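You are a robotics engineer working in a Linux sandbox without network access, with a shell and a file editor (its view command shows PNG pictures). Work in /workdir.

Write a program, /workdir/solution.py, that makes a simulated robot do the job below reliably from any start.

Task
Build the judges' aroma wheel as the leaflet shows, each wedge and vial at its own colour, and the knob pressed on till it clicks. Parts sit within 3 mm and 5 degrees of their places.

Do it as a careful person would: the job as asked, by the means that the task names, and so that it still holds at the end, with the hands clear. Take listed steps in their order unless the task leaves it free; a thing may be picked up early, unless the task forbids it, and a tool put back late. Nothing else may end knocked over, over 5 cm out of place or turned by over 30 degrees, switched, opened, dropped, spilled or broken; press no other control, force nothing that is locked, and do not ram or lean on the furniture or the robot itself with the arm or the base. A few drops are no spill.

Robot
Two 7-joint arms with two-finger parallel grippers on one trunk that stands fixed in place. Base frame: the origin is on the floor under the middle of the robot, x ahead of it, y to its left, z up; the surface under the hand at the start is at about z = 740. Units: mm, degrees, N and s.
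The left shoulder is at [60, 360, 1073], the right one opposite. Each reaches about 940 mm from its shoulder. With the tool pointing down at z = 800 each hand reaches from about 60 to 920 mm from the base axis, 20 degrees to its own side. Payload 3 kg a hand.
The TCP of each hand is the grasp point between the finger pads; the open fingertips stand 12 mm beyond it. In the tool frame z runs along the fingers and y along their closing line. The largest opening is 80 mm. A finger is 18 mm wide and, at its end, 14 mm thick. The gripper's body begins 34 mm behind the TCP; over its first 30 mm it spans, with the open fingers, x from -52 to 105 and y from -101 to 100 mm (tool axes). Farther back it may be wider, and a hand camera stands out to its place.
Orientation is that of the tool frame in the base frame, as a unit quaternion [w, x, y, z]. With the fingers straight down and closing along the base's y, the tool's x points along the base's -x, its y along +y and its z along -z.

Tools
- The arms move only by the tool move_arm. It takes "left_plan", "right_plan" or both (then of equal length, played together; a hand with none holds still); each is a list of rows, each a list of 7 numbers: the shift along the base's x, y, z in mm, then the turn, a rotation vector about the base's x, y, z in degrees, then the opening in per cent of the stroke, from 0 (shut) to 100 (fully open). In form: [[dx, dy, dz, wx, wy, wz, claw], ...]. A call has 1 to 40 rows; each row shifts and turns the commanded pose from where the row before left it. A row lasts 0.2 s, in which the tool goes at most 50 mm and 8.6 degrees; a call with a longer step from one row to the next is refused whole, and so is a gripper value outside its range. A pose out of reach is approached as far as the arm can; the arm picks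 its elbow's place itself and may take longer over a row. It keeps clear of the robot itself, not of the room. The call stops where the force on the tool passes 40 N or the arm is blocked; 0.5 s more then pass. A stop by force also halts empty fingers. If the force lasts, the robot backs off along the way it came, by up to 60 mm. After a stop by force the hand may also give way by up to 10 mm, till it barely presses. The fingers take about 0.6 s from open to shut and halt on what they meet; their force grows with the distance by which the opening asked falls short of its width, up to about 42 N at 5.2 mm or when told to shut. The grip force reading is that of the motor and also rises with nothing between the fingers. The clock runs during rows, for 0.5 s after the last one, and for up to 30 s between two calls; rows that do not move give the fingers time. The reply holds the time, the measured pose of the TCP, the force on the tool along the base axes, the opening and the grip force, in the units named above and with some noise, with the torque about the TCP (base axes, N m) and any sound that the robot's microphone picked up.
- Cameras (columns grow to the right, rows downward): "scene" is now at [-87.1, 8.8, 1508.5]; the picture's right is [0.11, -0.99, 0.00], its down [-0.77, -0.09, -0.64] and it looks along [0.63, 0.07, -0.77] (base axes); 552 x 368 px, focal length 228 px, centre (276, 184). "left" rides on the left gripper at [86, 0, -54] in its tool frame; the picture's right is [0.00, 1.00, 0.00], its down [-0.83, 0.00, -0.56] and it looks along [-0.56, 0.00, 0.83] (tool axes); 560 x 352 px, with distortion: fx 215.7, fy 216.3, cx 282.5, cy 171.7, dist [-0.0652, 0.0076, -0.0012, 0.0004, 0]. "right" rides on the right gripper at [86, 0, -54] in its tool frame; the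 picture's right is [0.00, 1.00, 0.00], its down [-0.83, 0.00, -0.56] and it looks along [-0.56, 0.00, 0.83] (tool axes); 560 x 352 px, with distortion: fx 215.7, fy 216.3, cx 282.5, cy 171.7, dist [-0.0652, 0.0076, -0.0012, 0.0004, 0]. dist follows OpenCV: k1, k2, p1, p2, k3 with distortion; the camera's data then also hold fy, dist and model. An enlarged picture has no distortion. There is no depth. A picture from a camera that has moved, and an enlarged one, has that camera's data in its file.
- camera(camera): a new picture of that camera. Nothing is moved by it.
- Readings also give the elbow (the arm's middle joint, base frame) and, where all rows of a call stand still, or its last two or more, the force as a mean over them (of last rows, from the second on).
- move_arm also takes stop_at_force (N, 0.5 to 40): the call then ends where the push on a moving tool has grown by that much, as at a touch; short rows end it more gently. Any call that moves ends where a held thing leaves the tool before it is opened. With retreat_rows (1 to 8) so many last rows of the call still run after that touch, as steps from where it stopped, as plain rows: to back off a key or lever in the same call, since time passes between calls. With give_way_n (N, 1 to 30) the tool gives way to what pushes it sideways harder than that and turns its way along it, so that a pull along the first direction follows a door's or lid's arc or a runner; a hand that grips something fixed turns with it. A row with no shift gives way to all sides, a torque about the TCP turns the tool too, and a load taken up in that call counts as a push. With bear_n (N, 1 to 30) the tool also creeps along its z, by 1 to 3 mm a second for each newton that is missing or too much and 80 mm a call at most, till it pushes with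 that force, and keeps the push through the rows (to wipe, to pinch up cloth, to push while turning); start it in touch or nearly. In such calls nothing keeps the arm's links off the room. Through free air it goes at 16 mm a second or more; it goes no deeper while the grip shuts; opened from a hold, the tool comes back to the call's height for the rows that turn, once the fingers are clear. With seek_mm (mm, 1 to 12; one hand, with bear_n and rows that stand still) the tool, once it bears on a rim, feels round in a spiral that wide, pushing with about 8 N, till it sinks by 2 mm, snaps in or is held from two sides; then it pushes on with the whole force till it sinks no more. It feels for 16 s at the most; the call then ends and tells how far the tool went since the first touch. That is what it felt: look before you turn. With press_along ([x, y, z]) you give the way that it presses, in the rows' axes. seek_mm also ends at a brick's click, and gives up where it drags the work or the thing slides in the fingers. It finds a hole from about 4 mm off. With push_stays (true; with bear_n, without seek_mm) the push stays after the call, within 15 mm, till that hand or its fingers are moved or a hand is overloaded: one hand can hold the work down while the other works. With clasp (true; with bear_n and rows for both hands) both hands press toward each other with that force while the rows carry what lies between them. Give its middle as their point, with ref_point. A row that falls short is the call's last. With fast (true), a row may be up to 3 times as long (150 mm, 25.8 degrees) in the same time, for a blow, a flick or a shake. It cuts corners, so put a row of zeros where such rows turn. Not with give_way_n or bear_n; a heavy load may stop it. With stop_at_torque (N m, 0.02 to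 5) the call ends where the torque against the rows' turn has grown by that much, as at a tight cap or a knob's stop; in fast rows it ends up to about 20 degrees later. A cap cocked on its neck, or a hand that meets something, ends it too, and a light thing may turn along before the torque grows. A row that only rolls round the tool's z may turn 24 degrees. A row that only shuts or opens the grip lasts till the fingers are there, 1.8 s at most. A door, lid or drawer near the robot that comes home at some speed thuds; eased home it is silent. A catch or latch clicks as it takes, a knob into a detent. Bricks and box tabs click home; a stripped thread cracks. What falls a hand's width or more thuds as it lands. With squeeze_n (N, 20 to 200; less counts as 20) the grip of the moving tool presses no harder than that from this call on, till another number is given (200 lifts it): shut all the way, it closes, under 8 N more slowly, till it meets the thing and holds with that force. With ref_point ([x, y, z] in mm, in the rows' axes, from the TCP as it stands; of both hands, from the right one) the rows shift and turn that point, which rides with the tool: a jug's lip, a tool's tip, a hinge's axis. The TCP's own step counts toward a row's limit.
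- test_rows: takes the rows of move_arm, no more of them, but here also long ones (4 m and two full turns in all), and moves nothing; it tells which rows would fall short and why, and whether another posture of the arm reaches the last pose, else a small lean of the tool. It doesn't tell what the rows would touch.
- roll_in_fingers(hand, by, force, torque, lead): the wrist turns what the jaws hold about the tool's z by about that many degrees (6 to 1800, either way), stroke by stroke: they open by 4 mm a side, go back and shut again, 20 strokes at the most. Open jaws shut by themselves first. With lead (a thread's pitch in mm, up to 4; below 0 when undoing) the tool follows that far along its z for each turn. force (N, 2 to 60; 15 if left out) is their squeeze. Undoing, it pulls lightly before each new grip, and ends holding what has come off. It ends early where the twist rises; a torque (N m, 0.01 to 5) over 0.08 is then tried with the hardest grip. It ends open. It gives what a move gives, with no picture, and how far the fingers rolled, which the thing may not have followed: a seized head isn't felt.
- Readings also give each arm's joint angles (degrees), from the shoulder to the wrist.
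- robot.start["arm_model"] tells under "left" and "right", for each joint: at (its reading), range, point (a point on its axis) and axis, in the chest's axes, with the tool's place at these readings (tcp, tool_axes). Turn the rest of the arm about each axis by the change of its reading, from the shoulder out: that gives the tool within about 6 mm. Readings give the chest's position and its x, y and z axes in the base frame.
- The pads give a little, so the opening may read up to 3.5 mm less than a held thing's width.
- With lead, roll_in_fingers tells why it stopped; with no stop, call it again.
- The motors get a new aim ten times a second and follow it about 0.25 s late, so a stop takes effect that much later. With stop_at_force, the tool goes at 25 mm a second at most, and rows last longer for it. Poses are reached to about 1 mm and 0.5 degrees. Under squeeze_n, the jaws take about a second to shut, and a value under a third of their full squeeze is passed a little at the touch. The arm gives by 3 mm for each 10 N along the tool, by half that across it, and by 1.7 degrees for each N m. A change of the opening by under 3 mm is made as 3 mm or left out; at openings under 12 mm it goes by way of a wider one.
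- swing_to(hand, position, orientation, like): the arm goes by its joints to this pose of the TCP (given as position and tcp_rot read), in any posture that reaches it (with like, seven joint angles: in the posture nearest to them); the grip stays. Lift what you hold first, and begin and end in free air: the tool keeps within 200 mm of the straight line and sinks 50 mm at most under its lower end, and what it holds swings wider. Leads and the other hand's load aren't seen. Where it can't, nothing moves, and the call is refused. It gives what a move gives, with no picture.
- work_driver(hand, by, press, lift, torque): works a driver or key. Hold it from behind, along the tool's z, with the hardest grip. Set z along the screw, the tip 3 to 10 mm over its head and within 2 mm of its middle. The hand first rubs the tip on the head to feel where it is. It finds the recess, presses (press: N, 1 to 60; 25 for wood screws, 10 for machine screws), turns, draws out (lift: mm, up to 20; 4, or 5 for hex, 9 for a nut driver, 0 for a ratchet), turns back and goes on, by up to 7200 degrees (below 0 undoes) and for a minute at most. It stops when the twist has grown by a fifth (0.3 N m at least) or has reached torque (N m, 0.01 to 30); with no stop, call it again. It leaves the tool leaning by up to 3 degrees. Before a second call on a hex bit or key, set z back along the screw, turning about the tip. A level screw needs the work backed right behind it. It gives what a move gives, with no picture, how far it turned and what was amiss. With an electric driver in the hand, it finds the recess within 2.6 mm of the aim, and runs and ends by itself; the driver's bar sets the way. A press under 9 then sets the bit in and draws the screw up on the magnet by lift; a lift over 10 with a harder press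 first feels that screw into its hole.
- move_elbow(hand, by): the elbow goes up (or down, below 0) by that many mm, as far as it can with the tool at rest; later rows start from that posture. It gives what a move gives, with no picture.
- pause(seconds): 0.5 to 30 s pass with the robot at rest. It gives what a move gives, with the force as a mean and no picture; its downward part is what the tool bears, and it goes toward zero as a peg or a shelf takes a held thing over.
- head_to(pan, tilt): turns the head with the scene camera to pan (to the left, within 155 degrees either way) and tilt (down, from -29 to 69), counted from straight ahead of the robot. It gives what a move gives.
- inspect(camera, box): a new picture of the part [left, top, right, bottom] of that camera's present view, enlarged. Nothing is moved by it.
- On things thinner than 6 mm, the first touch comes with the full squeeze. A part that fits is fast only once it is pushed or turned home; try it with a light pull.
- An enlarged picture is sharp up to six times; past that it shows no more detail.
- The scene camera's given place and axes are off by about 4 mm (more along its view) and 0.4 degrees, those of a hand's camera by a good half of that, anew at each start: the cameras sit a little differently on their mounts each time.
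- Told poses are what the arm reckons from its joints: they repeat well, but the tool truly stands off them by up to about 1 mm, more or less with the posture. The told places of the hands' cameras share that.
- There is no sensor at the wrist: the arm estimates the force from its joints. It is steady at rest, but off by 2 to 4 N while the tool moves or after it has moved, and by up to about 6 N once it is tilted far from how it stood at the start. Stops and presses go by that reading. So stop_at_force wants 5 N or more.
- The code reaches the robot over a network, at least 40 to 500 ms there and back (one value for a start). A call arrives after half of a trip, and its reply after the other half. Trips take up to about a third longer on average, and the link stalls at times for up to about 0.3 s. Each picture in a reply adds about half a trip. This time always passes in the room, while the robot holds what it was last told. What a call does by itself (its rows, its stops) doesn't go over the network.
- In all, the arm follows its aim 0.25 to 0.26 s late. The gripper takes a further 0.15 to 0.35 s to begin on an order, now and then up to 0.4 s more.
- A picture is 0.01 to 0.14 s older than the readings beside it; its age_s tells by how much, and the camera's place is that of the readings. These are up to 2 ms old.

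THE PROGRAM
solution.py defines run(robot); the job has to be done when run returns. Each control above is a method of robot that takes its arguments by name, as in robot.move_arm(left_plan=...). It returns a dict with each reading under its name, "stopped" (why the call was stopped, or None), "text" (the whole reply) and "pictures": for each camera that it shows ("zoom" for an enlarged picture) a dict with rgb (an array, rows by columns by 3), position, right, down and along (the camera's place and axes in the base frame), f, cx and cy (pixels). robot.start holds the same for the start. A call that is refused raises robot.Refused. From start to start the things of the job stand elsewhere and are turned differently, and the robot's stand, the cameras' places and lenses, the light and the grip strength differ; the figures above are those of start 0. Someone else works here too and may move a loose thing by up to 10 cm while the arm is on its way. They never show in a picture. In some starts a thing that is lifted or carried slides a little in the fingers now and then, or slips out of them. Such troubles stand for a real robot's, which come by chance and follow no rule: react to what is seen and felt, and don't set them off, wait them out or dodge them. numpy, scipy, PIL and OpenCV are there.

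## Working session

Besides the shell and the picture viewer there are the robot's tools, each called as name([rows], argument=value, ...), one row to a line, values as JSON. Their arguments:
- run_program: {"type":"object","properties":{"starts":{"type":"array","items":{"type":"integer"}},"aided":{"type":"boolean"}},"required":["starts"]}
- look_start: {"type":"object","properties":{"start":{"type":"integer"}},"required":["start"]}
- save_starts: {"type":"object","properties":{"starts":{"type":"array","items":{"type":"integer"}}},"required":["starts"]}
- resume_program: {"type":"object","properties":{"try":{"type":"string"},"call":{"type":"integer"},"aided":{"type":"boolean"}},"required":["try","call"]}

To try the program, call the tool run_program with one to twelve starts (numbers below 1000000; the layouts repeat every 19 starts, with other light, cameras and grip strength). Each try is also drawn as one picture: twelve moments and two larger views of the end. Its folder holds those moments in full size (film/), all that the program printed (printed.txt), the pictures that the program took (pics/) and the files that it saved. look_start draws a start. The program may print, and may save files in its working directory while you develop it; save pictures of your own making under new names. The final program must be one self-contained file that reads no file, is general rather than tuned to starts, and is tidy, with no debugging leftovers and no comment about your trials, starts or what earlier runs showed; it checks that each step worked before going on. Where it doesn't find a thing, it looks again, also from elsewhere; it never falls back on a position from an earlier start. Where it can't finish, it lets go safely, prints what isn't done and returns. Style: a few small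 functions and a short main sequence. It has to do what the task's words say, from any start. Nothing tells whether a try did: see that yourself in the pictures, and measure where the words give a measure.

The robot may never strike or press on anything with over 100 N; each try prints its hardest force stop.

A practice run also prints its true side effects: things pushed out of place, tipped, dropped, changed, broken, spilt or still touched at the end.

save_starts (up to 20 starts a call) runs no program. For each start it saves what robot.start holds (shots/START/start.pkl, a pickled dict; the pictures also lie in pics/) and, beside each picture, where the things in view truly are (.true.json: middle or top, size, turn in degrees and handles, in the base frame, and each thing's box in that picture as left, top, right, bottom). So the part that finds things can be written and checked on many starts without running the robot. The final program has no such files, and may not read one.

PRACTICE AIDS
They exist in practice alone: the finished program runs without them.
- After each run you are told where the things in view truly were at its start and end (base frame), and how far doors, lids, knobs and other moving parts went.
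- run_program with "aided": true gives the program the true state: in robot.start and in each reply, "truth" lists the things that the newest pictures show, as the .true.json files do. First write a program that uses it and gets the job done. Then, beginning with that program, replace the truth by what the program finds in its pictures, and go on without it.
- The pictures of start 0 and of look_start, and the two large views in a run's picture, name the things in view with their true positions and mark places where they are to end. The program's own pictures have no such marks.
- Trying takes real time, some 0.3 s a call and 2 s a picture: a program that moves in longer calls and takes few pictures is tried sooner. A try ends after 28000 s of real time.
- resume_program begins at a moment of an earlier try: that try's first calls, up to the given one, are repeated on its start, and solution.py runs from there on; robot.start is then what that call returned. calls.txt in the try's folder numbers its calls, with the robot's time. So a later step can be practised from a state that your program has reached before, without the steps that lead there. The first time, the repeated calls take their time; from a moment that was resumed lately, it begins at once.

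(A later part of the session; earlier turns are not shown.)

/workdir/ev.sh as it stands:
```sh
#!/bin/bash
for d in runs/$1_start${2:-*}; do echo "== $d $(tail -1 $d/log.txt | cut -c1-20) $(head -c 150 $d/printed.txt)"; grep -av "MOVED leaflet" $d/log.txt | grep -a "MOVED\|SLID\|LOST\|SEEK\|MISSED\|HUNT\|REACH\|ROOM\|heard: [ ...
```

```bash
cd /workdir && N=40 W=200 ./ev.sh 025 83; N=60 W=200 ./ev.sh 025 86; N=60 W=200 ./ev.sh 025 87
```

```text
== runs/025_start83 [268 491s 686r] end Stopped: the hub is not to be found. Not done: hub, knob, brown vial, green vial, yellow vial, red vial, purple vial.
[52 110s 152r] SLID [75.5 75.9 72.9 78.4 59.2 28.9 59.3 28.5 31.  17.6] [ 0.2 -0.3 -0.3 -0.3 -0.2  0.1] at [760.4 -37.5 806.9] up1.00 h-36 ERR [0.6 0.5 0.4] tilt0 yaw0.2
[84 177s 227r] SABOTAGE low brown wedge 29.07
[87 182s 231r] LOST brown wedge
[119 240s 305r] SABOTAGE low hub 21.05
[122 244s 310r] LOST hub
[131 249s 325r] HUNT hub
[200 373s 503r] MISSED hub
[202 377s 506r] HUNT hub
[205 383s 510r] MOVED hub [709.0, 2.0, 800.0] 18 -> [709.0, -1.0, 773.0] 0
== runs/025_start86 [463 867s 1084r] end Stopped: the green vial would not go into its place. Not done: green vial, yellow vial, red vial, purple vial.
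[38 79s 111r] SABOTAGE low red wedge 20.33
[41 83s 114r] LOST red wedge
[69 129s 166r] SABOTAGE low yellow wedge 6.18
[72 133s 170r]   move right 6 {} [ 711.3 -138.   838.6] F[0.1, -0.1, 0.2] o0.0 J[30, 42, -13, 94, 13, 46, 18] stopped in row 2 (right hand): the held thing left the tool; the commanded pose is now the
[72 133s 170r] LOST yellow wedge
[116 204s 255r] SABOTAGE low brown wedge 14.78
[119 208s 259r] LOST brown wedge
[141 256s 325r] SLID [61.  71.7 67.9 69.3 57.3 66.2 63.3 29.6 33.7 27.4] [ 0.6 -0.4  0.1  0.9 -3.  -0.1] at [640.6 -39.3 807. ] up1.00 h108 ERR [0.1 0.7 0.5] tilt2 yaw0.1
[156 281s 357r] SABOTAGE low hub 8.54
[159 285s 360r] LOST hub
[175 303s 385r] SLID [82.3 92.3 91.6 91.8 47.  47.  45.1 30.7 38.  33.9] [ 1.3 -0.2 -2.2  0.3  0.  -0.4] at [ 659.  -101.2  846.6] up1.00 h-180 ERR [-0.1 -0.2 -0.4] tilt0
[220 379s 469r] SLID [91.6 89.6 91.9 93.3 91.9 88.1 52.7 40.9 53.1 35. ] [-0.9  0.4  0.3  0.3  1.3 -0.7] at [ 659.3 -100.6  844.7] up1.00 h-39 ERR [ 0.3  1.3 -0.4] tilt1
[221 381s 472r] SABOTAGE low knob 29.84
[224 385s 475r] LOST knob
[267 469s 586r] SABOTAGE low brown vial 13.52
[270 473s 589r] LOST brown vial
[277 478s 598r] ROOM brown vial
[323 563s 698r] SABOTAGE low green vial 37.65
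[326 567s 701r] LOST green vial
[343 587s 744r] HUNT green vial
[377 675s 837r] SLID [37.9 28.3 27.6 29.8 25.9 27.1 30.4 37.7 27.1 40.1] [ 1.5  0.  10.5 -0.2  2.2  2.6] at [713.8 -69.6 820. ] up1.00 h94 ERR [  0.3   3.5 -14.1] tilt161
[390 687s 866r] ROOM green vial
[402 716s 903r] ROOM green vial
[411 745s 929r] ROOM green vial
[420 767s 955r] ROOM green vial
[432 788s 994r] ROOM green vial
[444 820s 1030r] ROOM green vial
[457 850s 1068r] ROOM green vial
== runs/025_start87 [373 809s 1003r] end Stopped: DEV LIMIT. Not done: knob, brown vial, green vial, yellow vial, red vial, purple vial.
[22 48s 68r] RETRY purple wedge
[24 50s 73r] SLID [43.1 75.  62.2 56.  46.2 49.5 39.6 41.8 45.2 30. ] [ 1.   0.2 -0.5 -0.8 -7.6 -4.3] at [598.3 -52.  806.2] up0.99 h-176 ERR [-0.2  0.4 -0.2] tilt9 yaw-0.6
[40 83s 112r] SLID [75.6 80.7 81.1 80.8 35.9 39.6 37.6 39.  29.7 38.4] [-0.4  0.   0.1  0.2  0.3 -4.2] at [ 640.6 -110.4  806.2] up1.00 h-104 ERR [ 0.1 -0.5 -0.3] tilt0 yaw0.2
[59 125s 154r]   move right 13 {} [606.9 133.5 838.4] F[0.7, 1.1, 0.1] o0.0 J[40, 50, 3, 78, -3, 52, 33] stopped in row 5 (right hand): the held thing left the tool; the commanded pose is now the meas
[59 125s 154r] LOST yellow wedge
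[62 129s 157r] HUNT yellow wedge
[79 167s 200r]   move right 13 {} [679.3 -20.1 838.9] F[0.9, 2.5, 1.7] o0.0 J[11, 46, 21, 88, -20, 50, -2] stopped in row 9 (right hand): the held thing left the tool; the commanded pose is now the me
[79 167s 200r] LOST yellow wedge
[82 171s 203r] HUNT yellow wedge
[135 285s 351r] SABOTAGE low brown wedge 18.48
[138 290s 355r] LOST brown wedge
[168 350s 420r] SLID [83.4 82.6 82.6 83.6 39.4 43.7 42.  27.4 26.3 29.5] [-0.6  0.3  0.3 -0.4 -0.5  0.4] at [658.8 -50.3 843.7] up1.00 h99 ERR [ 0.7  0.5 -0.3] tilt1
[176 365s 444r] ROOM knob
[218 452s 530r] SABOTAGE low knob 42.96
[221 457s 533r] LOST knob
[240 485s 594r] HUNT knob
[263 542s 689r] ROOM knob
[280 592s 739r] MISSED knob
[288 600s 757r] HUNT knob
[305 641s 815r] ROOM knob
[311 655s 832r] HUNT knob
[323 683s 865r] HUNT knob
[341 726s 919r] HUNT knob
[356 752s 958r] HUNT knob
```

```bash
cd /workdir && grep -av "MOVED leaflet" runs/025_start83/log.txt | sed -n '/SABOTAGE low hub/,$p' | grep -av "  move\|  stay\|elbow\|near " | cut -c1-200 | head -120
```

```text
[119 240s 305r] SABOTAGE low hub 21.05
[122 244s 310r] LOST hub
[125 247s 314r] plan hub right cost 5.63 tip 0  to [709.7   0.9 764.2] 1.00
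[128 249s 317r] base [80.6 80.6 71.8 69.9 66.7 65.6] 0.81 at [709.7   1.  740.1] up1.00 h180 ERR [-0.3  1.   0.1] tilt0 yaw-0.3
[128 249s 317r] update hub 0.06 at [714.7  13.5 764.2] up1.00 h178 ERR [  5.7  11.4 -25.8] tilt18
[131 249s 325r]   exam piled hub 0.13 at [709.2  -0.9 795.9] up0.97 h-179 ERR [-1.4 -1.2  5.6] tilt18
[131 249s 325r]   exam piled hub 0.08 at [743.3 -35.2 776.3] up0.76 h7 ERR [ 33.2 -43.6 -16.1] tilt18
[131 249s 325r] HUNT hub
[137 258s 337r] base [62.8 62.9 70.  62.5 66.5 53.7] 0.63 at [715.7  -2.4 740. ] up1.00 h-175 ERR [ 5.7 -2.4  0. ] tilt0 yaw5.4
[137 258s 339r] find rack 0.40 at [ 714.4 -298.   740. ] up1.00 h112 ERR [ 4.4 -5.   0. ] tilt0
[137 258s 341r] find brown vial 0.36 at [ 694.6 -247.2  745. ] up1.00 h-0 ERR [ 3.6 -3.2  0. ] tilt0
[137 258s 342r] find green vial 0.39 at [ 714.2 -296.4  745. ] up1.00 h-0 ERR [ 4.2 -3.4  0. ] tilt0
[137 258s 344r] find yellow vial 0.48 at [ 555.4 -334.2  740. ] up1.00 h1 ERR [ 1.4 -5.2 -0. ] tilt0
[137 258s 346r] find red vial 0.37 at [ 674.8 -198.   745. ] up1.00 h0 ERR [ 1.8 -2.   0. ] tilt0
[137 258s 348r] find purple vial 0.49 at [ 536.7 -233.6  740. ] up1.00 h-0 ERR [-0.3 -3.6  0. ] tilt0
[137 258s 349r] find knob 0.41 at [ 553.  -543.7  753.4] up0.03 h78 ERR [ 3.3 -9.4  0.3] tilt88
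[137 258s 350r] find hub 0.04 at [810.4 791.5 740. ] up1.00 h1 ERR [101.4 789.5 -50. ] tilt18
[140 277s 361r] update hub 0.00 none
[141 277s 367r]   exam piled hub 0.05 at [733.2 -40.6 785.1] up0.97 h-6 ERR [ 24.7 -40.   -5.3] tilt18
[141 277s 367r]   exam piled hub 0.05 at [738.  -39.9 786.1] up0.92 h-4 ERR [ 26.6 -38.7  -4.8] tilt18
[144 282s 369r] update hub 0.00 none
[145 282s 374r]   exam piled hub 0.06 at [730.2  -6.5 764. ] up0.86 h-6 ERR [ 24.1  -4.3 -27.4] tilt18
[145 282s 374r]   exam piled hub 0.05 at [741.6 -40.9 774.6] up0.85 h-1 ERR [ 30.5 -38.1 -16.9] tilt18
[151 289s 383r] base [70.1 70.4 64.9 64.4 64.7 64.9] 0.70 at [715.8  -2.3 740. ] up1.00 h-179 ERR [ 5.8 -2.3  0. ] tilt0 yaw0.5
[151 289s 384r] find rack 0.40 at [ 714.5 -298.6  740. ] up1.00 h112 ERR [ 4.5 -5.6  0. ] tilt0
[151 289s 386r] find brown vial 0.35 at [ 694.5 -247.3  745. ] up1.00 h-0 ERR [ 3.5 -3.3  0. ] tilt0
[151 289s 387r] find green vial 0.36 at [ 714.  -296.6  745. ] up1.00 h0 ERR [ 4.  -3.6  0. ] tilt0
[151 289s 390r] find yellow vial 0.46 at [ 555.3 -334.3  740. ] up1.00 h0 ERR [ 1.3 -5.3 -0. ] tilt0
[151 289s 392r] find red vial 0.37 at [ 674.5 -198.   745. ] up1.00 h1 ERR [ 1.5 -2.   0. ] tilt0
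[151 289s 394r] find purple vial 0.46 at [ 536.5 -233.7  740. ] up1.00 h-0 ERR [-0.5 -3.7  0. ] tilt0
[151 289s 399r] find knob 0.41 at [ 553.  -543.3  753.4] up0.03 h78 ERR [ 3.1 -8.9  0.3] tilt88
[151 289s 400r] find hub 0.04 at [809.9 791.4 740. ] up1.00 h0 ERR [100.9 789.4 -50. ] tilt18
[154 307s 409r] update hub 0.03 at [ 594.  -362.5  740. ] up1.00 h0 ERR [-115.  -364.5  -50. ] tilt18
[157 307s 419r]   exam piled hub 0.06 at [ 536.9 -461.3  765.1] up0.80 h-2 ERR [-167.  -466.5  -26.9] tilt18
[157 307s 419r]   exam piled hub 0.06 at [751.7 -72.8 763.2] up0.99 h-0 ERR [ 43.9 -75.8 -27. ] tilt18
[159 314s 422r] update hub 0.05 at [ 596.  -312.7  740. ] up1.00 h0 ERR [-113.  -314.7  -50. ] tilt18
[162 314s 430r]   exam piled hub 0.14 at [ 697.1 -370.   776.6] up0.86 h-11 ERR [  -7.1 -370.2  -14.8] tilt18
[162 314s 430r]   exam piled hub 0.12 at [ 378.5 -742.6  754. ] up0.78 h-0 ERR [-330.5 -750.8  -38.2] tilt18
[167 326s 437r] update hub 0.00 none
[168 326s 439r]   exam piled hub 0.00 at [ 665.5 -180.2  752.3] up0.97 h-10 ERR [ -45.2 -180.6  -38. ] tilt18
[168 326s 439r]   exam piled hub 0.00 at [ 666.3 -181.   752.4] up0.97 h1 ERR [ -44.1 -181.   -38. ] tilt18
[170 329s 442r] update hub 0.03 at [380.6 777.9 740. ] up1.00 h-0 ERR [-328.4  775.9  -50. ] tilt18
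[174 329s 449r]   exam piled hub 0.09 at [396.  745.7 753.7] up0.79 h-0 ERR [-313.   749.9  -38.4] tilt18
[174 329s 449r]   exam piled hub 0.09 at [513.6 746.1 753.8] up0.79 h0 ERR [-195.4  750.3  -38.3] tilt18
[178 339s 455r] update hub 0.07 at [ 557.8 -360.4  740. ] up1.00 h-1 ERR [-151.2 -362.4  -50. ] tilt18
[180 339s 461r]   exam piled hub 0.07 at [741.5 -42.2 787.4] up0.70 h-13 ERR [ 28.2 -50.   -5.6] tilt18
[180 339s 461r]   exam piled hub 0.05 at [760.6 -42.7 786.3] up0.71 h-1 ERR [ 45.4 -41.4  -6.6] tilt18
[183 346s 465r] update hub 0.07 at [ 558.7 -311.7  740. ] up1.00 h-1 ERR [-150.3 -313.7  -50. ] tilt18
[185 346s 472r]   exam piled hub 0.11 at [ 579.1 -743.   753.9] up0.78 h-0 ERR [-130.  -751.2  -38.2] tilt18
[185 346s 472r]   exam piled hub 0.07 at [744.4 -78.  787. ] up0.75 h-16 ERR [ 30.4 -84.3  -5.4] tilt18
[188 355s 478r] update hub 0.00 none
[189 355s 482r]   exam piled hub 0.45 at [715.5  -4.2 785.5] up0.95 h6 ERR [ 4.9 -3.4 -5. ] tilt18
[189 355s 482r]   exam piled hub 0.40 at [715.5  -4.2 785.5] up0.95 h-14 ERR [ 4.9 -3.4 -5. ] tilt18
[189 355s 482r] plan hub left cost 4.02 tip 10  to [709.7   1.  764.1] 1.00
[193 361s 488r] base [78.2 78.5 69.8 68.3 63.3 66.4] 0.79 at [710.4  -1.7 740.1] up1.00 h180 ERR [ 0.4 -1.7  0.1] tilt0 yaw-0.0
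[193 361s 488r] update hub 0.42 at [712.6  -4.  785.7] up0.95 h9 ERR [ 1.9 -3.3 -4.8] tilt18
[194 361s 489r]   exam table hub 0.33 at [712.2  -4.2 785.9] up0.95 h6 ERR [ 1.6 -3.4 -4.6] tilt18
[194 361s 489r]   exam table hub 0.33 at [712.2  -4.2 785.9] up0.95 h6 ERR [ 1.6 -3.4 -4.6] tilt18
[196 361s 494r]   exam piled hub 0.43 at [711.6  -3.7 787.5] up0.94 h5 ERR [ 1.1 -2.8 -3. ] tilt18
[196 361s 494r]   exam piled hub 0.42 at [711.7  -3.8 787.3] up0.94 h5 ERR [ 1.2 -2.9 -3.2] tilt18
[196 361s 494r] plan hub left cost 3.96 tip 10  to [710.4  -1.7 764.1] 1.00
[200 373s 503r] MISSED hub
[202 377s 506r] HUNT hub
[205 383s 510r] MOVED hub [709.0, 2.0, 800.0] 18 -> [709.0, -1.0, 773.0] 0
[208 383s 513r] base [69.7 70.1 64.  63.6 64.1 63.1] 0.70 at [715.8  -2.5 740. ] up1.00 h-180 ERR [ 5.8 -2.5  0. ] tilt0 yaw0.2
[208 383s 515r] find rack 0.41 at [ 714.6 -299.6  740. ] up1.00 h112 ERR [ 4.6 -6.6  0. ] tilt0
[208 383s 516r] find brown vial 0.37 at [ 695.  -249.8  745. ] up1.00 h0 ERR [ 4.  -5.8  0. ] tilt0
[208 383s 518r] find green vial 0.40 at [ 714.6 -298.9  745. ] up1.00 h0 ERR [ 4.6 -5.9  0. ] tilt0
[208 383s 520r] find yellow vial 0.45 at [ 555.9 -336.7  740. ] up1.00 h1 ERR [ 1.9 -7.7 -0. ] tilt0
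[208 383s 521r] find red vial 0.37 at [ 675.2 -200.6  745. ] up1.00 h0 ERR [ 2.2 -4.6  0. ] tilt0
[208 383s 524r] find purple vial 0.48 at [ 537.3 -236.2  740. ] up1.00 h-0 ERR [ 0.3 -6.2  0. ] tilt0
[208 383s 529r] find knob 0.40 at [ 553.5 -545.7  753.4] up0.03 h78 ERR [  3.8 -11.4   0.3] tilt88
[208 383s 529r] find hub 0.04 at [ 720.5 -803.   740. ] up1.00 h0 ERR [  11.5 -802.   -23. ] tilt0
[211 401s 538r] update hub 0.00 none
[212 401s 543r]   exam piled hub 0.06 at [754.7 -28.4 777.5] up0.69 h-172 ERR [ 38.6 -28.4  11.4] tilt0
[212 401s 543r]   exam piled hub 0.06 at [735.9 -40.  786.4] up0.79 h-4 ERR [ 24.8 -33.3  21.3] tilt0
[214 405s 546r] update hub 0.00 none
[215 405s 552r]   exam piled hub 0.06 at [733.8 -23.  787.3] up0.83 h-6 ERR [ 21.6 -26.7  22.6] tilt0
[215 405s 552r]   exam piled hub 0.06 at [734.5 -31.1 785.2] up0.93 h3 ERR [ 22.  -30.8  21.5] tilt0
[222 414s 559r] base [69.5 69.2 64.5 63.2 64.5 62.2] 0.69 at [715.7  -2.5 740. ] up1.00 h-180 ERR [ 5.7 -2.5  0. ] tilt0 yaw0.3
[222 414s 561r] find rack 0.40 at [ 715.1 -300.9  740. ] up1.00 h112 ERR [ 5.1 -7.9  0. ] tilt0
[222 414s 564r] find brown vial 0.37 at [ 695.3 -249.8  745. ] up1.00 h-0 ERR [ 4.3 -5.8 -0. ] tilt0
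[222 414s 566r] find green vial 0.38 at [ 714.7 -299.   745. ] up1.00 h0 ERR [ 4.7 -6.   0. ] tilt0
[222 414s 570r] find yellow vial 0.47 at [ 555.9 -336.7  740. ] up1.00 h1 ERR [ 1.9 -7.7 -0. ] tilt0
[222 414s 576r] find red vial 0.37 at [ 675.3 -200.5  745. ] up1.00 h0 ERR [ 2.3 -4.5 -0. ] tilt0
[222 414s 579r] find purple vial 0.48 at [ 537.3 -236.1  740. ] up1.00 h-0 ERR [ 0.3 -6.1  0. ] tilt0
[222 414s 582r] find knob 0.41 at [ 553.5 -545.7  753.4] up0.03 h78 ERR [  3.8 -11.3   0.3] tilt88
[222 414s 583r] find hub 0.04 at [811.4 789.  740. ] up1.00 h1 ERR [102.4 790.  -23. ] tilt0
[225 432s 591r] update hub 0.04 at [ 595.1 -363.8  740. ] up1.00 h0 ERR [-113.9 -362.8  -23. ] tilt0
[228 432s 596r]   exam piled hub 0.09 at [ 537.4 -474.9  765.5] up0.80 h0 ERR [-166.2 -476.7    0.4] tilt0
[228 432s 596r]   exam piled hub 0.08 at [699.5 -83.5 785.4] up0.84 h6 ERR [ -4.1 -81.2  20.7] tilt0
[230 438s 599r] update hub 0.06 at [ 596.7 -312.7  740. ] up1.00 h1 ERR [-112.3 -311.7  -23. ] tilt0
[232 438s 606r]   exam piled hub 0.14 at [ 696.3 -370.   776.6] up0.86 h-11 ERR [  -8.  -367.2   12.2] tilt0
[232 438s 606r]   exam piled hub 0.12 at [ 724.7 -393.3  765.6] up0.86 h-1 ERR [  20.5 -390.5    1.2] tilt0
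[236 449s 611r] update hub 0.00 none
[238 451s 614r] update hub 0.03 at [557.4 779.7 740. ] up1.00 h0 ERR [-151.6  780.7  -23. ] tilt0
[241 451s 618r]   exam piled hub 0.10 at [429.1 745.5 753.9] up0.79 h-16 ERR [-280.   752.6  -11.3] tilt0
[241 451s 618r]   exam piled hub 0.09 at [505.4 745.7 754. ] up0.79 h-16 ERR [-203.7  752.9  -11.2] tilt0
[246 462s 625r] update hub 0.08 at [ 558.  -359.5  740. ] up1.00 h-1 ERR [-151.  -358.5  -23. ] tilt0
[248 462s 629r]   exam piled hub 0.05 at [742.3 -38.2 775.1] up0.88 h4 ERR [ 30.5 -41.1  10.9] tilt0
[248 462s 629r]   exam piled hub 0.05 at [733.6 -41.2 786. ] up0.85 h5 ERR [ 25.4 -45.3  21.5] tilt0
[250 468s 633r] update hub 0.07 at [ 558.9 -311.8  740. ] up1.00 h-1 ERR [-150.1 -310.8  -23. ] tilt0
[252 468s 641r]   exam piled hub 0.10 at [ 574.3 -742.9  754. ] up0.78 h-0 ERR [-134.8 -748.1  -11.1] tilt0
[252 468s 641r]   exam piled hub 0.08 at [745.2 -77.5 786.2] up0.80 h-8 ERR [ 32.6 -81.3  21.2] tilt0
[256 478s 646r] update hub 0.00 none
[258 478s 653r]   exam piled hub 0.05 at [ 650.8 -156.7  753.9] up0.79 h-1 ERR [ -56.  -161.4  -11.2] tilt0
[258 478s 653r]   exam piled hub 0.05 at [737.9 -17.7 786.3] up0.84 h2 ERR [ 25.  -12.9  21.7] tilt0
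[261 484s 656r] update hub 0.02 at [661.8 779.2 740. ] up1.00 h0 ERR [-47.2 780.2 -23. ] tilt0
[262 484s 660r]   exam piled hub 0.07 at [655.2 746.7 753.9] up0.79 h0 ERR [-53.8 753.9 -11.2] tilt0
[262 484s 660r]   exam piled hub 0.07 at [639.5 746.8 753.8] up0.79 h-16 ERR [-69.5 754.  -11.3] tilt0
[268 491s 667r] base [68.5 68.7 64.3 63.3 63.4 62.6] 0.69 at [715.7  -2.6 740. ] up1.00 h-180 ERR [ 5.7 -2.6  0. ] tilt0 yaw0.4
[268 491s 668r] find rack 0.39 at [ 715.1 -300.7  740. ] up1.00 h112 ERR [ 5.1 -7.7  0. ] tilt0
[268 491s 670r] find brown vial 0.37 at [ 695.2 -249.7  745. ] up1.00 h-0 ERR [ 4.2 -5.7  0. ] tilt0
[268 491s 671r] find green vial 0.39 at [ 714.7 -298.9  745. ] up1.00 h-0 ERR [ 4.7 -5.9  0. ] tilt0
[268 491s 675r] find yellow vial 0.47 at [ 555.9 -336.6  740. ] up1.00 h1 ERR [ 1.9 -7.6 -0. ] tilt0
[268 491s 678r] find red vial 0.37 at [ 675.3 -200.5  745. ] up1.00 h0 ERR [ 2.3 -4.5  0. ] tilt0
[268 491s 682r] find purple vial 0.49 at [ 537.4 -236.1  740. ] up1.00 h-0 ERR [ 0.4 -6.1  0. ] tilt0
[268 491s 686r] find knob 0.41 at [ 553.8 -546.1  753.4] up0.03 h78 ERR [  3.8 -11.7   0.3] tilt88
[268 491s 686r] find hub 0.04 at [951.8 804.2 740. ] up1.00 h0 ERR [242.8 805.2 -23. ] tilt0
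[268 491s 686r] end
```

```bash
cd /workdir && grep -av "MOVED leaflet" runs/025_start86/log.txt | sed -n '/SABOTAGE low green vial/,$p' | grep -av "  move\|  stay\|elbow\|near \|\] find" | cut -c1-200 | head -100
```

```text
[323 563s 698r] SABOTAGE low green vial 37.65
[326 567s 701r] LOST green vial
[329 570s 704r] plan green vial right cost -0.37 tip 0  to [711.1 -63.1 764.1] 1.00
[332 572s 706r] base [81.8 81.8 66.  68.3 64.8 61.7] 0.82 at [660.  -99.8 740.9] up1.00 h-180 ERR [-0.   0.2  0.9] tilt0 yaw0.3
[332 572s 708r] update green vial 0.06 at [690.1 -60.1 764.1] up1.00 h36 ERR [-50.9   0.9   7.1] tilt126
[335 572s 722r]   exam piled green vial 0.24 at [732.9 -40.1 766. ] up-0.53 h-2 ERR [ 18.2  20.  -38.5] tilt126
[335 572s 722r]   exam piled green vial 0.19 at [770.6 -58.7 765. ] up0.55 h179 ERR [ 3.8  2.8 -5.8] tilt126
[335 572s 722r]    ends 0.28 0.21
[335 572s 723r] plan green vial right cost 31.28 tip 130  to [465.   46.2 750.6] 0.01
[339 587s 729r] base [79.2 79.1 72.4 77.  68.7 67.8] 0.79 at [659.2 -99.9 741. ] up1.00 h-180 ERR [-0.8  0.1  1. ] tilt0 yaw0.3
[339 587s 730r] update green vial 0.06 at [766.1 -57.1 740. ] up1.00 h-1 ERR [ 25.1   3.9 -17. ] tilt126
[343 587s 744r]   exam piled green vial 0.15 at [774.6 -33.2 827.3] up-0.60 h-171 ERR [ 9.2 23.8 20.6] tilt126
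[343 587s 744r]   exam piled green vial 0.14 at [726.1 -41.4 788.5] up0.63 h10 ERR [ 8.9 23.8 19.9] tilt126
[343 587s 744r] HUNT green vial
[349 603s 753r] base [84.3 85.6 85.4 81.7 78.9 82. ] 0.86 at [ 664.4 -100.5  740. ] up1.00 h180 ERR [ 4.4 -0.5  0. ] tilt0 yaw-0.1
[352 616s 768r] update green vial 0.05 at [834.1 -56.3 750.8] up0.01 h-177 ERR [ 62.1   3.3 -37. ] tilt126
[354 616s 780r]   exam piled green vial 0.27 at [774.8 -59.3 764.3] up0.58 h-178 ERR [ 8.6  0.9 -5.7] tilt126
[354 616s 780r]   exam piled green vial 0.22 at [755.4 -59.8 779.7] up-0.69 h0 ERR [ 36.9   1.4 -29.6] tilt126
[354 616s 781r] plan green vial left cost 6.85 tip -30  to [710.3 -62.8 764.1] 1.00
[358 634s 789r] base [86.9 86.9 76.  78.  72.5 73.7] 0.87 at [659.  -99.7 740.8] up1.00 h180 ERR [-1.   0.3  0.8] tilt0 yaw-0.0
[358 634s 790r] update green vial 0.16 at [761.8 -60.1 740. ] up1.00 h0 ERR [ 20.8   0.9 -17. ] tilt126
[360 634s 792r]   exam table green vial 0.15 at [714.2 -62.8 800.4] up-0.58 h3 ERR [-1.6 -0.4 -5.6] tilt126
[360 634s 792r]   exam table green vial 0.11 at [762.2 -60.1 740. ] up1.00 h2 ERR [ 21.2   0.9 -17. ] tilt126
[360 634s 793r]    ends 0.25 0.18
[362 634s 804r]   exam piled green vial 0.24 at [743.  -41.3 752.1] up1.00 h5 ERR [ 4.1 19.6 -5. ] tilt126
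[362 634s 804r]   exam piled green vial 0.20 at [743.9 -42.3 753. ] up1.00 h1 ERR [ 4.9 18.7 -4.1] tilt126
[362 634s 804r] plan green vial right cost 1.93 tip -10  to [710.3 -62.9 763.9] 1.00
[366 653s 810r] base [77.5 77.5 63.6 66.3 47.7 63.4] 0.77 at [660.4 -99.2 740.8] up1.00 h-180 ERR [0.4 0.8 0.8] tilt0 yaw0.1
[366 653s 811r] update green vial 0.10 at [718.8 -61.9 752.1] up1.00 h6 ERR [-20.1  -1.   -5. ] tilt126
[367 653s 813r]   exam table green vial 0.00 at [718.4 -62.  752.1] up1.00 h11 ERR [-20.5  -0.9  -5. ] tilt126
[367 653s 813r]   exam table green vial 0.00 at [724.6 -61.8 813.9] up-1.00 h-165 ERR [-18.4  -1.   -5. ] tilt126
[370 653s 824r]   exam piled green vial 0.21 at [732.1 -57.6 813.1] up-0.80 h177 ERR [9.5 2.6 0.3] tilt126
[370 653s 824r]   exam piled green vial 0.21 at [739.4 -57.9 803. ] up-0.80 h173 ERR [16.9  2.2 -9.8] tilt126
[370 653s 824r] plan green vial right cost 2.85 tip 20  to [711.6 -62.2 763.8] 1.00
[377 675s 837r] SLID [37.9 28.3 27.6 29.8 25.9 27.1 30.4 37.7 27.1 40.1] [ 1.5  0.  10.5 -0.2  2.2  2.6] at [713.8 -69.6 820. ] up1.00 h94 ERR [  0.3   3.5 -14.1] tilt161
[377 675s 837r] base [80.2 80.2 67.6 69.5 62.9 61.8] 0.80 at [659.8 -99.  740.7] up1.00 h180 ERR [-0.2  1.   0.7] tilt0 yaw-0.0
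[377 675s 837r] socket 0.88 at [711.3 -62.6 754.4] up1.00 h35 ERR [-0.4  0.3  1. ] tilt0 yaw-0.1
[379 681s 843r] gap green vial [ 1.4 -1.1  2. ]
[382 684s 847r] base [90.3 90.3 69.5 72.3 65.5 61.7] 0.90 at [659.6 -99.4 740.5] up1.00 h-180 ERR [-0.4  0.6  0.5] tilt0 yaw0.1
[382 684s 847r] check green vial 0.03 [-0.2 -2.4 -0.   0.1  0.2  0. ] at [712.2 -64.6 763.6] up1.00 h36 ERR [-158.8   54.4   43.6] tilt90
[382 684s 847r] plan green vial right cost -0.32 tip 0  to [710.9 -62.6 763.6] 1.00
[385 687s 850r] base [89.9 89.9 90.1 88.7 65.2 65.7] 0.90 at [659.8 -99.4 740.3] up1.00 h-180 ERR [-0.2  0.6  0.3] tilt0 yaw0.2
[385 687s 851r] update green vial 0.17 at [ 872.7 -149.   750.8] up0.01 h87 ERR [ 3.3  1.  -0. ] tilt90
[386 687s 852r]   exam table green vial 0.18 at [ 871.  -149.7  750.8] up0.01 h88 ERR [ 1.1  0.3 -0. ] tilt90
[386 687s 852r]   exam table green vial 0.16 at [874.2 -86.  751.1] up-0.01 h-91 ERR [ 2.6  2.  -0.1] tilt90
[386 687s 852r]    ends 0.26 0.20
[390 687s 865r]   exam piled green vial 0.23 at [ 869.4 -149.8  753. ] up0.17 h99 ERR [-6.1 -0.6  7.4] tilt90
[390 687s 865r]   exam piled green vial 0.15 at [862.6 -87.1 764.1] up-0.15 h-84 ERR [-5.   1.4  8.5] tilt90
[390 687s 866r]    ends 0.19 0.24
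[390 687s 866r] ROOM green vial
[396 703s 875r] base [82.5 82.3 78.1 88.  78.6 88.4] 0.88 at [ 664.4 -100.5  740. ] up1.00 h180 ERR [ 4.4 -0.5  0. ] tilt0 yaw-0.1
[398 716s 888r] update green vial 0.28 at [ 874.6 -149.5  750.8] up0.01 h94 ERR [ 1.4  0.4 -0. ] tilt90
[399 716s 890r]   exam table green vial 0.31 at [ 873.8 -149.5  750.9] up0.01 h94 ERR [0.5 0.4 0. ] tilt90
[399 716s 890r]   exam table green vial 0.31 at [ 873.8 -149.5  750.9] up0.01 h94 ERR [0.5 0.4 0. ] tilt90
[399 716s 890r]    ends 0.32 0.20
[402 716s 902r]   exam piled green vial 0.34 at [ 873.2 -149.8  751.9] up-0.01 h94 ERR [0.2 0.2 0.6] tilt90
[402 716s 902r]   exam piled green vial 0.31 at [ 875.2 -148.8  748.3] up0.25 h103 ERR [-2.3 -0.5  5.1] tilt90
[402 716s 902r]    ends 0.35 0.21
[402 716s 903r] ROOM green vial
[408 732s 912r] base [81.6 85.9 84.2 82.9 81.  82.1] 0.86 at [ 664.4 -100.5  740. ] up1.00 h180 ERR [ 4.4 -0.5  0. ] tilt0 yaw-0.1
[410 745s 927r] update green vial 0.28 at [ 874.6 -149.4  750.8] up0.01 h94 ERR [ 1.2  0.5 -0. ] tilt90
[411 745s 929r]   exam table green vial 0.36 at [ 873.9 -149.3  750.9] up0.01 h94 ERR [0.7 0.6 0. ] tilt90
[411 745s 929r]   exam table green vial 0.36 at [ 873.9 -149.3  750.9] up0.01 h94 ERR [0.7 0.6 0. ] tilt90
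[411 745s 929r]    ends 0.37 0.19
[411 745s 929r] ROOM green vial
[417 754s 938r] base [82.9 86.3 82.5 83.1 80.7 81.4] 0.86 at [ 664.4 -100.5  740. ] up1.00 h180 ERR [ 4.4 -0.5  0. ] tilt0 yaw-0.1
[419 767s 953r] update green vial 0.25 at [ 874.5 -149.2  750.8] up0.01 h94 ERR [ 1.1  0.7 -0. ] tilt90
[420 767s 955r]   exam table green vial 0.35 at [ 873.4 -149.3  750.9] up0.01 h94 ERR [0.1 0.6 0. ] tilt90
[420 767s 955r]   exam table green vial 0.35 at [ 873.4 -149.3  750.9] up0.01 h94 ERR [0.1 0.6 0. ] tilt90
[420 767s 955r]    ends 0.37 0.19
[420 767s 955r] ROOM green vial
[426 776s 964r] base [81.7 82.5 79.4 87.9 78.3 88. ] 0.88 at [ 664.4 -100.4  740. ] up1.00 h180 ERR [ 4.4 -0.4  0. ] tilt0 yaw-0.1
[428 788s 979r] update green vial 0.27 at [ 874.3 -149.4  750.8] up0.01 h94 ERR [ 1.   0.6 -0. ] tilt90
[429 788s 980r]   exam table green vial 0.32 at [ 873.5 -149.3  750.9] up0.01 h94 ERR [0.2 0.7 0. ] tilt90
[429 788s 980r]   exam table green vial 0.32 at [ 873.5 -149.3  750.9] up0.01 h94 ERR [0.2 0.7 0. ] tilt90
[429 788s 980r]    ends 0.32 0.20
[432 788s 993r]   exam piled green vial 0.37 at [ 872.8 -149.5  752.1] up-0.01 h94 ERR [-0.3  0.4  0.8] tilt90
[432 788s 993r]   exam piled green vial 0.30 at [ 874.6 -148.7  749.1] up0.25 h102 ERR [-2.8 -0.4  5.7] tilt90
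[432 788s 993r]    ends 0.39 0.21
[432 788s 994r] ROOM green vial
[438 805s 1002r] base [81.9 85.1 81.3 83.2 80.6 81.4] 0.85 at [ 664.3 -100.5  740. ] up1.00 h180 ERR [ 4.3 -0.5  0. ] tilt0 yaw-0.1
[441 820s 1017r] update green vial 0.27 at [ 874.6 -149.5  750.8] up0.01 h94 ERR [ 1.3  0.4 -0. ] tilt90
[442 820s 1018r]   exam table green vial 0.35 at [ 873.6 -149.6  750.9] up0.01 h94 ERR [0.4 0.4 0. ] tilt90
[442 820s 1018r]   exam table green vial 0.35 at [ 873.6 -149.6  750.9] up0.01 h94 ERR [0.4 0.4 0. ] tilt90
[442 820s 1018r]    ends 0.36 0.19
[444 820s 1029r]   exam piled green vial 0.32 at [ 872.9 -149.9  752.3] up-0.02 h93 ERR [0.1 0.  0.6] tilt90
[444 820s 1029r]   exam piled green vial 0.30 at [ 875.1 -148.9  748.4] up0.26 h103 ERR [-2.5 -0.7  5.4] tilt90
[444 820s 1029r]    ends 0.34 0.22
[444 820s 1030r] ROOM green vial
[450 836s 1038r] base [82.8 86.1 82.6 82.9 80.4 81.4] 0.86 at [ 664.4 -100.5  740. ] up1.00 h180 ERR [ 4.4 -0.5  0. ] tilt0 yaw-0.1
[453 850s 1053r] update green vial 0.27 at [ 875.8 -149.   750.8] up0.01 h95 ERR [ 1.8  0.8 -0. ] tilt90
[454 850s 1055r]   exam table green vial 0.34 at [ 873.8 -149.2  750.9] up0.01 h94 ERR [0.6 0.8 0. ] tilt90
[454 850s 1055r]   exam table green vial 0.34 at [ 873.8 -149.2  750.9] up0.01 h94 ERR [0.6 0.8 0. ] tilt90
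[454 850s 1055r]    ends 0.36 0.21
[457 850s 1068r]   exam piled green vial 0.36 at [ 873.3 -149.3  751.7] up-0.00 h94 ERR [0.2 0.6 0.6] tilt90
[457 850s 1068r]   exam piled green vial 0.28 at [ 875.2 -148.5  748.7] up0.25 h103 ERR [-2.4 -0.3  5.6] tilt90
[457 850s 1068r]    ends 0.37 0.21
[457 850s 1068r] ROOM green vial
[463 867s 1077r] base [83.6 86.5 86.2 83.3 81.3 82.6] 0.86 at [ 664.4 -100.5  740. ] up1.00 h180 ERR [ 4.4 -0.5  0. ] tilt0 yaw-0.1
[463 867s 1084r] end
```

```bash
cd /workdir && grep -av "MOVED leaflet" runs/025_start87/log.txt | sed -n '/SABOTAGE low knob/,$p' | grep -av "  move\|  stay\|elbow\|near \|\] find [^k]\|\] base" | cut -c1-200 | head -70; for s in 81 82 84 85 88 89 90; do N=30 W=150 ./ev.sh 025 $s | grep -v SLID; done
```

```text
[218 452s 530r] SABOTAGE low knob 42.96
[221 457s 533r] LOST knob
[224 461s 536r] plan knob left cost -0.30 tip 0  to [659.9 -50.5 784.3] 1.00
[227 463s 543r] update knob 0.24 at [653.3 -55.3 784.3] up1.00 h179 ERR [-3.7 -4.3 -4.7] tilt8
[229 463s 547r]   exam table knob 0.11 at [653.9 -55.1 784.3] up1.00 h180 ERR [-3.1 -4.1 -4.7] tilt8
[229 463s 547r]   exam table knob 0.11 at [653.8 -55.1 784.3] up1.00 h180 ERR [-3.2 -4.2 -4.7] tilt8
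[231 463s 565r]   exam piled knob 0.19 at [ 612.3 -211.6  756.1] up0.69 h112 ERR [ -52.8 -140.6  -42. ] tilt8
[231 463s 565r]   exam piled knob 0.18 at [ 589.2 -198.   769.5] up0.64 h52 ERR [ -53.7 -128.7  -30.4] tilt8
[231 463s 565r] plan knob right cost 3.24 tip -10  to [660.1 -50.4 784.3] 1.00
[236 485s 574r] update knob 0.01 at [ 607.7 -224.8  756.2] up0.69 h108 ERR [ -56.  -153.2  -42. ] tilt8
[240 485s 594r]   exam piled knob 0.13 at [ 615.7 -354.6  780.1] up-0.08 h-180 ERR [ -71.2 -303.7  -41.3] tilt8
[240 485s 594r]   exam piled knob 0.12 at [ 616.5 -314.8  768.8] up-0.08 h-180 ERR [ -70.4 -263.9  -52.6] tilt8
[240 485s 594r] HUNT knob
[246 501s 621r] find knob 0.16 at [ 716.9 -820.6  753.4] up0.03 h-163 ERR [  31.2 -778.2  -64.7] tilt8
[249 518s 631r] update knob 0.00 none
[251 518s 646r]   exam piled knob 0.13 at [691.7 -31.3 798.4] up0.00 h-84 ERR [ 38.1 -10.1 -20.6] tilt8
[251 518s 646r]   exam piled knob 0.11 at [727.6 -59.6 780.8] up0.60 h163 ERR [ 47.5  -1.7 -20.2] tilt8
[253 529s 652r] update knob 0.16 at [780.8 -77.9 753.4] up0.03 h83 ERR [127.7   2.8 -64.7] tilt8
[254 529s 654r]   exam table knob 0.07 at [780.6 -78.3 753.4] up0.03 h83 ERR [127.2   2.4 -64.7] tilt8
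[254 529s 654r]   exam table knob 0.03 at [794.9 -19.  755.2] up-0.03 h-102 ERR [131.9   2.6 -64.7] tilt8
[257 529s 668r]   exam piled knob 0.19 at [618.2 -42.4 809.3] up-0.71 h10 ERR [-17.7  10.4 -31. ] tilt8
[257 529s 668r]   exam piled knob 0.18 at [658.9 -36.5 768.2] up0.70 h-167 ERR [-19.    9.6 -29.8] tilt8
[259 542s 673r] update knob 0.09 at [622.7 -40.4 809.3] up-0.71 h4 ERR [-13.2  10.1 -31. ] tilt8
[260 542s 675r]   exam table knob 0.00 at [622.4 -40.9 809.3] up-0.71 h3 ERR [-13.5   9.1 -31. ] tilt8
[260 542s 675r]   exam table knob 0.00 at [664.1 -42.4 766.7] up0.71 h-174 ERR [-14.    8.6 -31. ] tilt8
[263 542s 689r]   exam piled knob 0.19 at [621.5 -41.1 810.4] up-0.75 h9 ERR [-15.6  11.  -31. ] tilt8
[263 542s 689r]   exam piled knob 0.16 at [ 568.  -307.   755.8] up0.35 h0 ERR [ -60.8 -256.   -52.8] tilt8
[263 542s 689r] ROOM knob
[263 542s 690r] plan knob right cost 2.85 tip -110 HOLD1 to [405.7 164.4 752.5] 0.03
[263 542s 690r] plan knob right cost 2.85 tip -110 HOLD1 to [405.7 164.4 752.5] 0.03
[266 557s 696r] update knob 0.07 at [627.6 -44.1 810.4] up-0.75 h16 ERR [ -9.8  10.1 -31. ] tilt8
[269 557s 710r]   exam piled knob 0.18 at [ 597.6 -188.   770.4] up0.57 h-90 ERR [ -59.4 -161.7  -31.6] tilt8
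[269 557s 710r]   exam piled knob 0.13 at [680.1 -48.6 766.2] up0.98 h1 ERR [ 16.6   1.4 -23.5] tilt8
[269 557s 711r] plan knob right cost 1.76 tip 70  to [375.6 216.7 752.5] 0.03
[272 571s 716r] update knob 0.02 at [ 597.9 -202.2  770.4] up0.57 h-87 ERR [ -57.7 -175.9  -31.6] tilt8
[275 571s 731r]   exam piled knob 0.16 at [ 604.5 -218.7  780.4] up-0.40 h-89 ERR [ -52.3 -195.1  -50.6] tilt8
[275 571s 731r]   exam piled knob 0.15 at [ 600.6 -222.   788.1] up-0.40 h-90 ERR [ -56.2 -198.5  -43. ] tilt8
[275 571s 732r] plan knob right cost 3.21 tip 100 HOLD1 to [375.6 216.7 752.5] 0.03
[280 592s 739r] MISSED knob
[288 600s 757r] find knob 0.15 at [ 717.5 -819.4  753.4] up0.03 h-163 ERR [  31.8 -777.1  -64.7] tilt8
[288 600s 757r] HUNT knob
[293 611s 774r] find knob 0.16 at [ 716.2 -819.4  753.4] up0.03 h-163 ERR [  30.6 -777.1  -64.7] tilt8
[296 627s 783r] update knob 0.00 none
[299 627s 797r]   exam piled knob 0.18 at [ 567.5 -416.1  754.3] up0.40 h-0 ERR [ -62.  -365.2  -52.8] tilt8
[299 627s 797r]   exam piled knob 0.14 at [ 567.5 -367.2  754.1] up0.40 h0 ERR [ -62.  -316.2  -53. ] tilt8
[299 627s 797r] plan knob right cost 21.40 tip -50  to [390.6  10.7 740. ] 1.00
[303 641s 803r] update knob 0.03 at [ 575.1 -412.   754.3] up0.40 h-2 ERR [ -54.4 -362.2  -52.8] tilt8
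[305 641s 814r]   exam piled knob 0.16 at [ 584.8 -462.4  784.8] up-0.30 h90 ERR [ -72.3 -382.8  -43.3] tilt8
[305 641s 814r]   exam piled knob 0.14 at [ 579.  -458.4  797.3] up-0.30 h90 ERR [ -78.  -378.8  -30.9] tilt8
[305 641s 815r] ROOM knob
[305 641s 815r] plan knob right cost 3.22 tip -100 HOLD1 to [615.6 164.8 752.5] 0.03
[305 641s 815r] plan knob right cost 3.22 tip -100 HOLD1 to [615.6 164.8 752.5] 0.03
[308 655s 821r] update knob 0.05 at [ 589.9 -457.5  784.8] up-0.30 h92 ERR [ -68.2 -378.   -43.3] tilt8
[311 655s 832r]   exam piled knob 0.16 at [ 614.  -278.5  772.1] up-0.19 h180 ERR [ -72.5 -227.4  -52.4] tilt8
[311 655s 832r]   exam piled knob 0.13 at [ 614.1 -373.6  772.6] up-0.19 h-180 ERR [ -72.3 -322.6  -52.1] tilt8
[311 655s 832r] HUNT knob
[314 669s 837r] update knob 0.06 at [ 570.  -408.7  740. ] up1.00 h-1 ERR [ -87.  -357.7  -49. ] tilt8
[316 669s 847r]   exam piled knob 0.19 at [ 555.4 -212.   801.1] up-0.05 h-90 ERR [-101.5 -190.9  -19.4] tilt8
[316 669s 847r]   exam piled knob 0.17 at [ 581.3 -210.7  778.4] up-0.05 h-90 ERR [ -75.8 -189.7  -42.2] tilt8
[316 669s 847r] plan knob right cost -0.10 tip 90  to [375.6 156.7 752.5] 0.03
[320 683s 853r] update knob 0.03 at [ 576.8 -230.3  801.1] up-0.05 h-92 ERR [ -81.4 -209.2  -19.4] tilt8
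[323 683s 865r]   exam piled knob 0.09 at [ 605.7 -221.3  754.6] up0.69 h-126 ERR [ -64.3 -187.8  -43.8] tilt8
[323 683s 865r]   exam piled knob 0.08 at [ 605.7 -221.2  754.5] up0.69 h-126 ERR [ -64.2 -187.7  -43.9] tilt8
[323 683s 865r] HUNT knob
[329 697s 882r] find knob 0.15 at [ 705.8 -819.1  753.4] up0.03 h-161 ERR [  20.4 -777.9  -64.7] tilt8
[332 713s 890r] update knob 0.05 at [ 565.  -409.6  740. ] up1.00 h-0 ERR [ -92.  -358.6  -49. ] tilt8
[334 713s 900r]   exam piled knob 0.24 at [ 558.2 -260.1  757.7] up0.65 h-0 ERR [ -76.1 -209.1  -41.7] tilt8
[334 713s 900r]   exam piled knob 0.23 at [ 548.7 -254.1  768.8] up0.65 h-0 ERR [ -85.6 -203.2  -30.6] tilt8
[334 713s 901r] plan knob right cost 2.14 tip -60  to [405.6 164.8 752.5] 0.03
[338 726s 906r] update knob 0.02 at [ 570.9 -265.3  757.7] up0.65 h-1 ERR [ -63.4 -214.6  -41.7] tilt8
== runs/025_start81 [306 592s 784r] end The aroma wheel is built.
[68 137s 181r] SABOTAGE low green wedge 29.00
[71 142s 185r] LOST green wedge
[117 227s 292r] SABOTAGE low hub 17.92
[120 232s 295r] LOST hub
[138 257s 335r] RETRY hub
[141 262s 344r] RETRY hub
[146 286s 391r] SEEK gap hub [-0.8 -5.5 35.7]
[151 297s 410r] PUSH gap hub [ 1.3  1.4 28.2]
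[152 314s 439r] SEEK gap hub [ 4.8  5.1 26.8]
[174 348s 488r] MOVED hub [611.0, -148.0, 863.0] 8 -> [610.0, -150.0, 773.0] 0
[231 452s 605r] PUSH gap knob [0.1 0.7 0.4]
== runs/025_start82 [382 662s 834r] end The aroma wheel is built.
[101 198s 257r] SABOTAGE low green wedge 12.16
[104 203s 261r] LOST green wedge
[151 284s 362r] SABOTAGE low brown wedge 16.38
[154 289s 366r] LOST brown wedge
[177 324s 418r] 8 right hand would fall short: row 2 (row 2: the arm is stretched; short by 3.0 mm and 43.0 degrees; another posture of the arm reache
[177 324s 418r] REACH
[187 347s 445r] PUSH gap hub [ 0.6 -0.7 -2.6]
[231 420s 524r] SABOTAGE low knob 13.93
[234 423s 527r] LOST knob
[297 533s 674r] SABOTAGE low yellow vial 23.28
[300 537s 677r] LOST yellow vial
[328 578s 732r] SABOTAGE low red vial 15.35
[331 582s 736r] LOST red vial
[359 626s 794r] SABOTAGE low purple vial 27.93
[362 630s 797r] LOST purple vial
== runs/025_start84 [310 550s 710r] end The aroma wheel is built.
[21 41s 69r] SABOTAGE low purple wedge 32.86
[24 46s 72r] LOST purple wedge
[41 78s 125r] PUSH gap purple wedge [ 0.1 -0.1 -0.3]
[55 103s 155r] SABOTAGE low red wedge 23.34
[58 108s 159r] LOST red wedge
[137 259s 349r] SABOTAGE low hub 22.88
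[140 262s 352r] LOST hub
[159 289s 393r] PUSH gap hub [-0.2  0.8 -2.3]
[190 345s 463r] SEEK gap knob [-0.8  1.3 -0.1]
[237 429s 561r] SABOTAGE low yellow vial 6.70
[240 433s 563r] LOST yellow vial
[272 485s 627r] SABOTAGE low red vial 5.95
[275 489s 631r] LOST red vial
== runs/025_start85 [390 628s 791r] end The aroma wheel is built.
[22 44s 70r] SABOTAGE low purple wedge 7.19
[26 50s 75r] LOST purple wedge
[73 132s 172r] SABOTAGE low yellow wedge 12.58
[76 136s 176r] LOST yellow wedge
[109 193s 238r] SABOTAGE low green wedge 3.07
[144 248s 311r] SABOTAGE low hub 28.98
[147 252s 314r] LOST hub
[157 256s 327r] HUNT hub
[273 440s 569r] PUSH gap knob [-0.2  0.5 -1.5]
[286 459s 592r] SABOTAGE low brown vial 39.62
[289 462s 596r] LOST brown vial
[335 530s 679r] SABOTAGE low yellow vial 32.10
[338 533s 682r] LOST yellow vial
== runs/025_start88 [380 684s 842r] end The aroma wheel is built.
[52 111s 144r] SABOTAGE low yellow wedge 9.57
[55 116s 147r] LOST yellow wedge
[99 194s 234r] SABOTAGE low brown wedge 19.88
[102 198s 239r] LOST brown wedge
[148 283s 343r] SABOTAGE low hub 42.83
[151 286s 346r] LOST hub
[161 292s 363r] HUNT hub
[244 430s 560r] PUSH gap hub [ 1.4  1.  -1.9]
[269 473s 609r] 8 left hand would fall short: row 3 (row 3: the arm would meet the other arm; short by 3.0 mm and 0.0 degrees; another posture of the 
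[269 473s 609r] REACH
[270 473s 610r] 8 left hand would fall short: row 3 (row 3: the arm would meet the other arm; short by 3.0 mm and 0.0 degrees; another posture of the 
[270 473s 610r] REACH
[271 473s 612r] 8 left hand would fall short: row 3 (row 3: the arm would meet the other arm; short by 3.0 mm and 0.0 degrees; another posture of the 
[271 473s 612r] REACH
[272 473s 613r] 8 left hand would fall short: row 3 (row 3: the arm would meet the other arm; short by 3.0 mm and 0.0 degrees; another posture of the 
[272 473s 613r] REACH
== runs/025_start89 [275 575s 640r] end The aroma wheel is built.
[23 56s 83r] PUSH gap purple wedge [ 0.3  0.8 -1.9]
[50 118s 147r] MISSED yellow wedge
[55 124s 152r] MOVED yellow wedge [605.0, 285.0, 754.0] 0 -> [546.0, 298.0, 754.0] 0
[80 178s 213r] SABOTAGE low green wedge 41.41
[83 184s 217r] LOST green wedge
[201 427s 489r] SABOTAGE low yellow vial 4.74
[204 432s 492r] LOST yellow vial
[252 532s 594r] SABOTAGE low purple vial 21.09
[256 538s 599r] LOST purple vial
== runs/025_start90 [423 704s 907r] end The aroma wheel is built.
[22 45s 74r] SABOTAGE low purple wedge 44.83
[25 50s 77r] LOST purple wedge
[100 178s 222r] SABOTAGE low brown wedge 13.39
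[103 182s 225r] LOST brown wedge
[137 252s 317r] SABOTAGE low hub 11.72
[140 256s 320r] LOST hub
[150 260s 335r] HUNT hub
[199 340s 451r] MISSED hub
[201 343s 453r] HUNT hub
[204 348s 457r] MOVED hub [610.0, -98.0, 800.0] 17 -> [610.0, -100.0, 773.0] 0
[310 524s 703r] PUSH gap knob [-0.1  1.2 -1.3]
[323 545s 728r] SABOTAGE low brown vial 14.27
[326 549s 732r] LOST brown vial
[372 623s 821r] SABOTAGE low yellow vial 3.82
[375 628s 824r] LOST yellow vial
```

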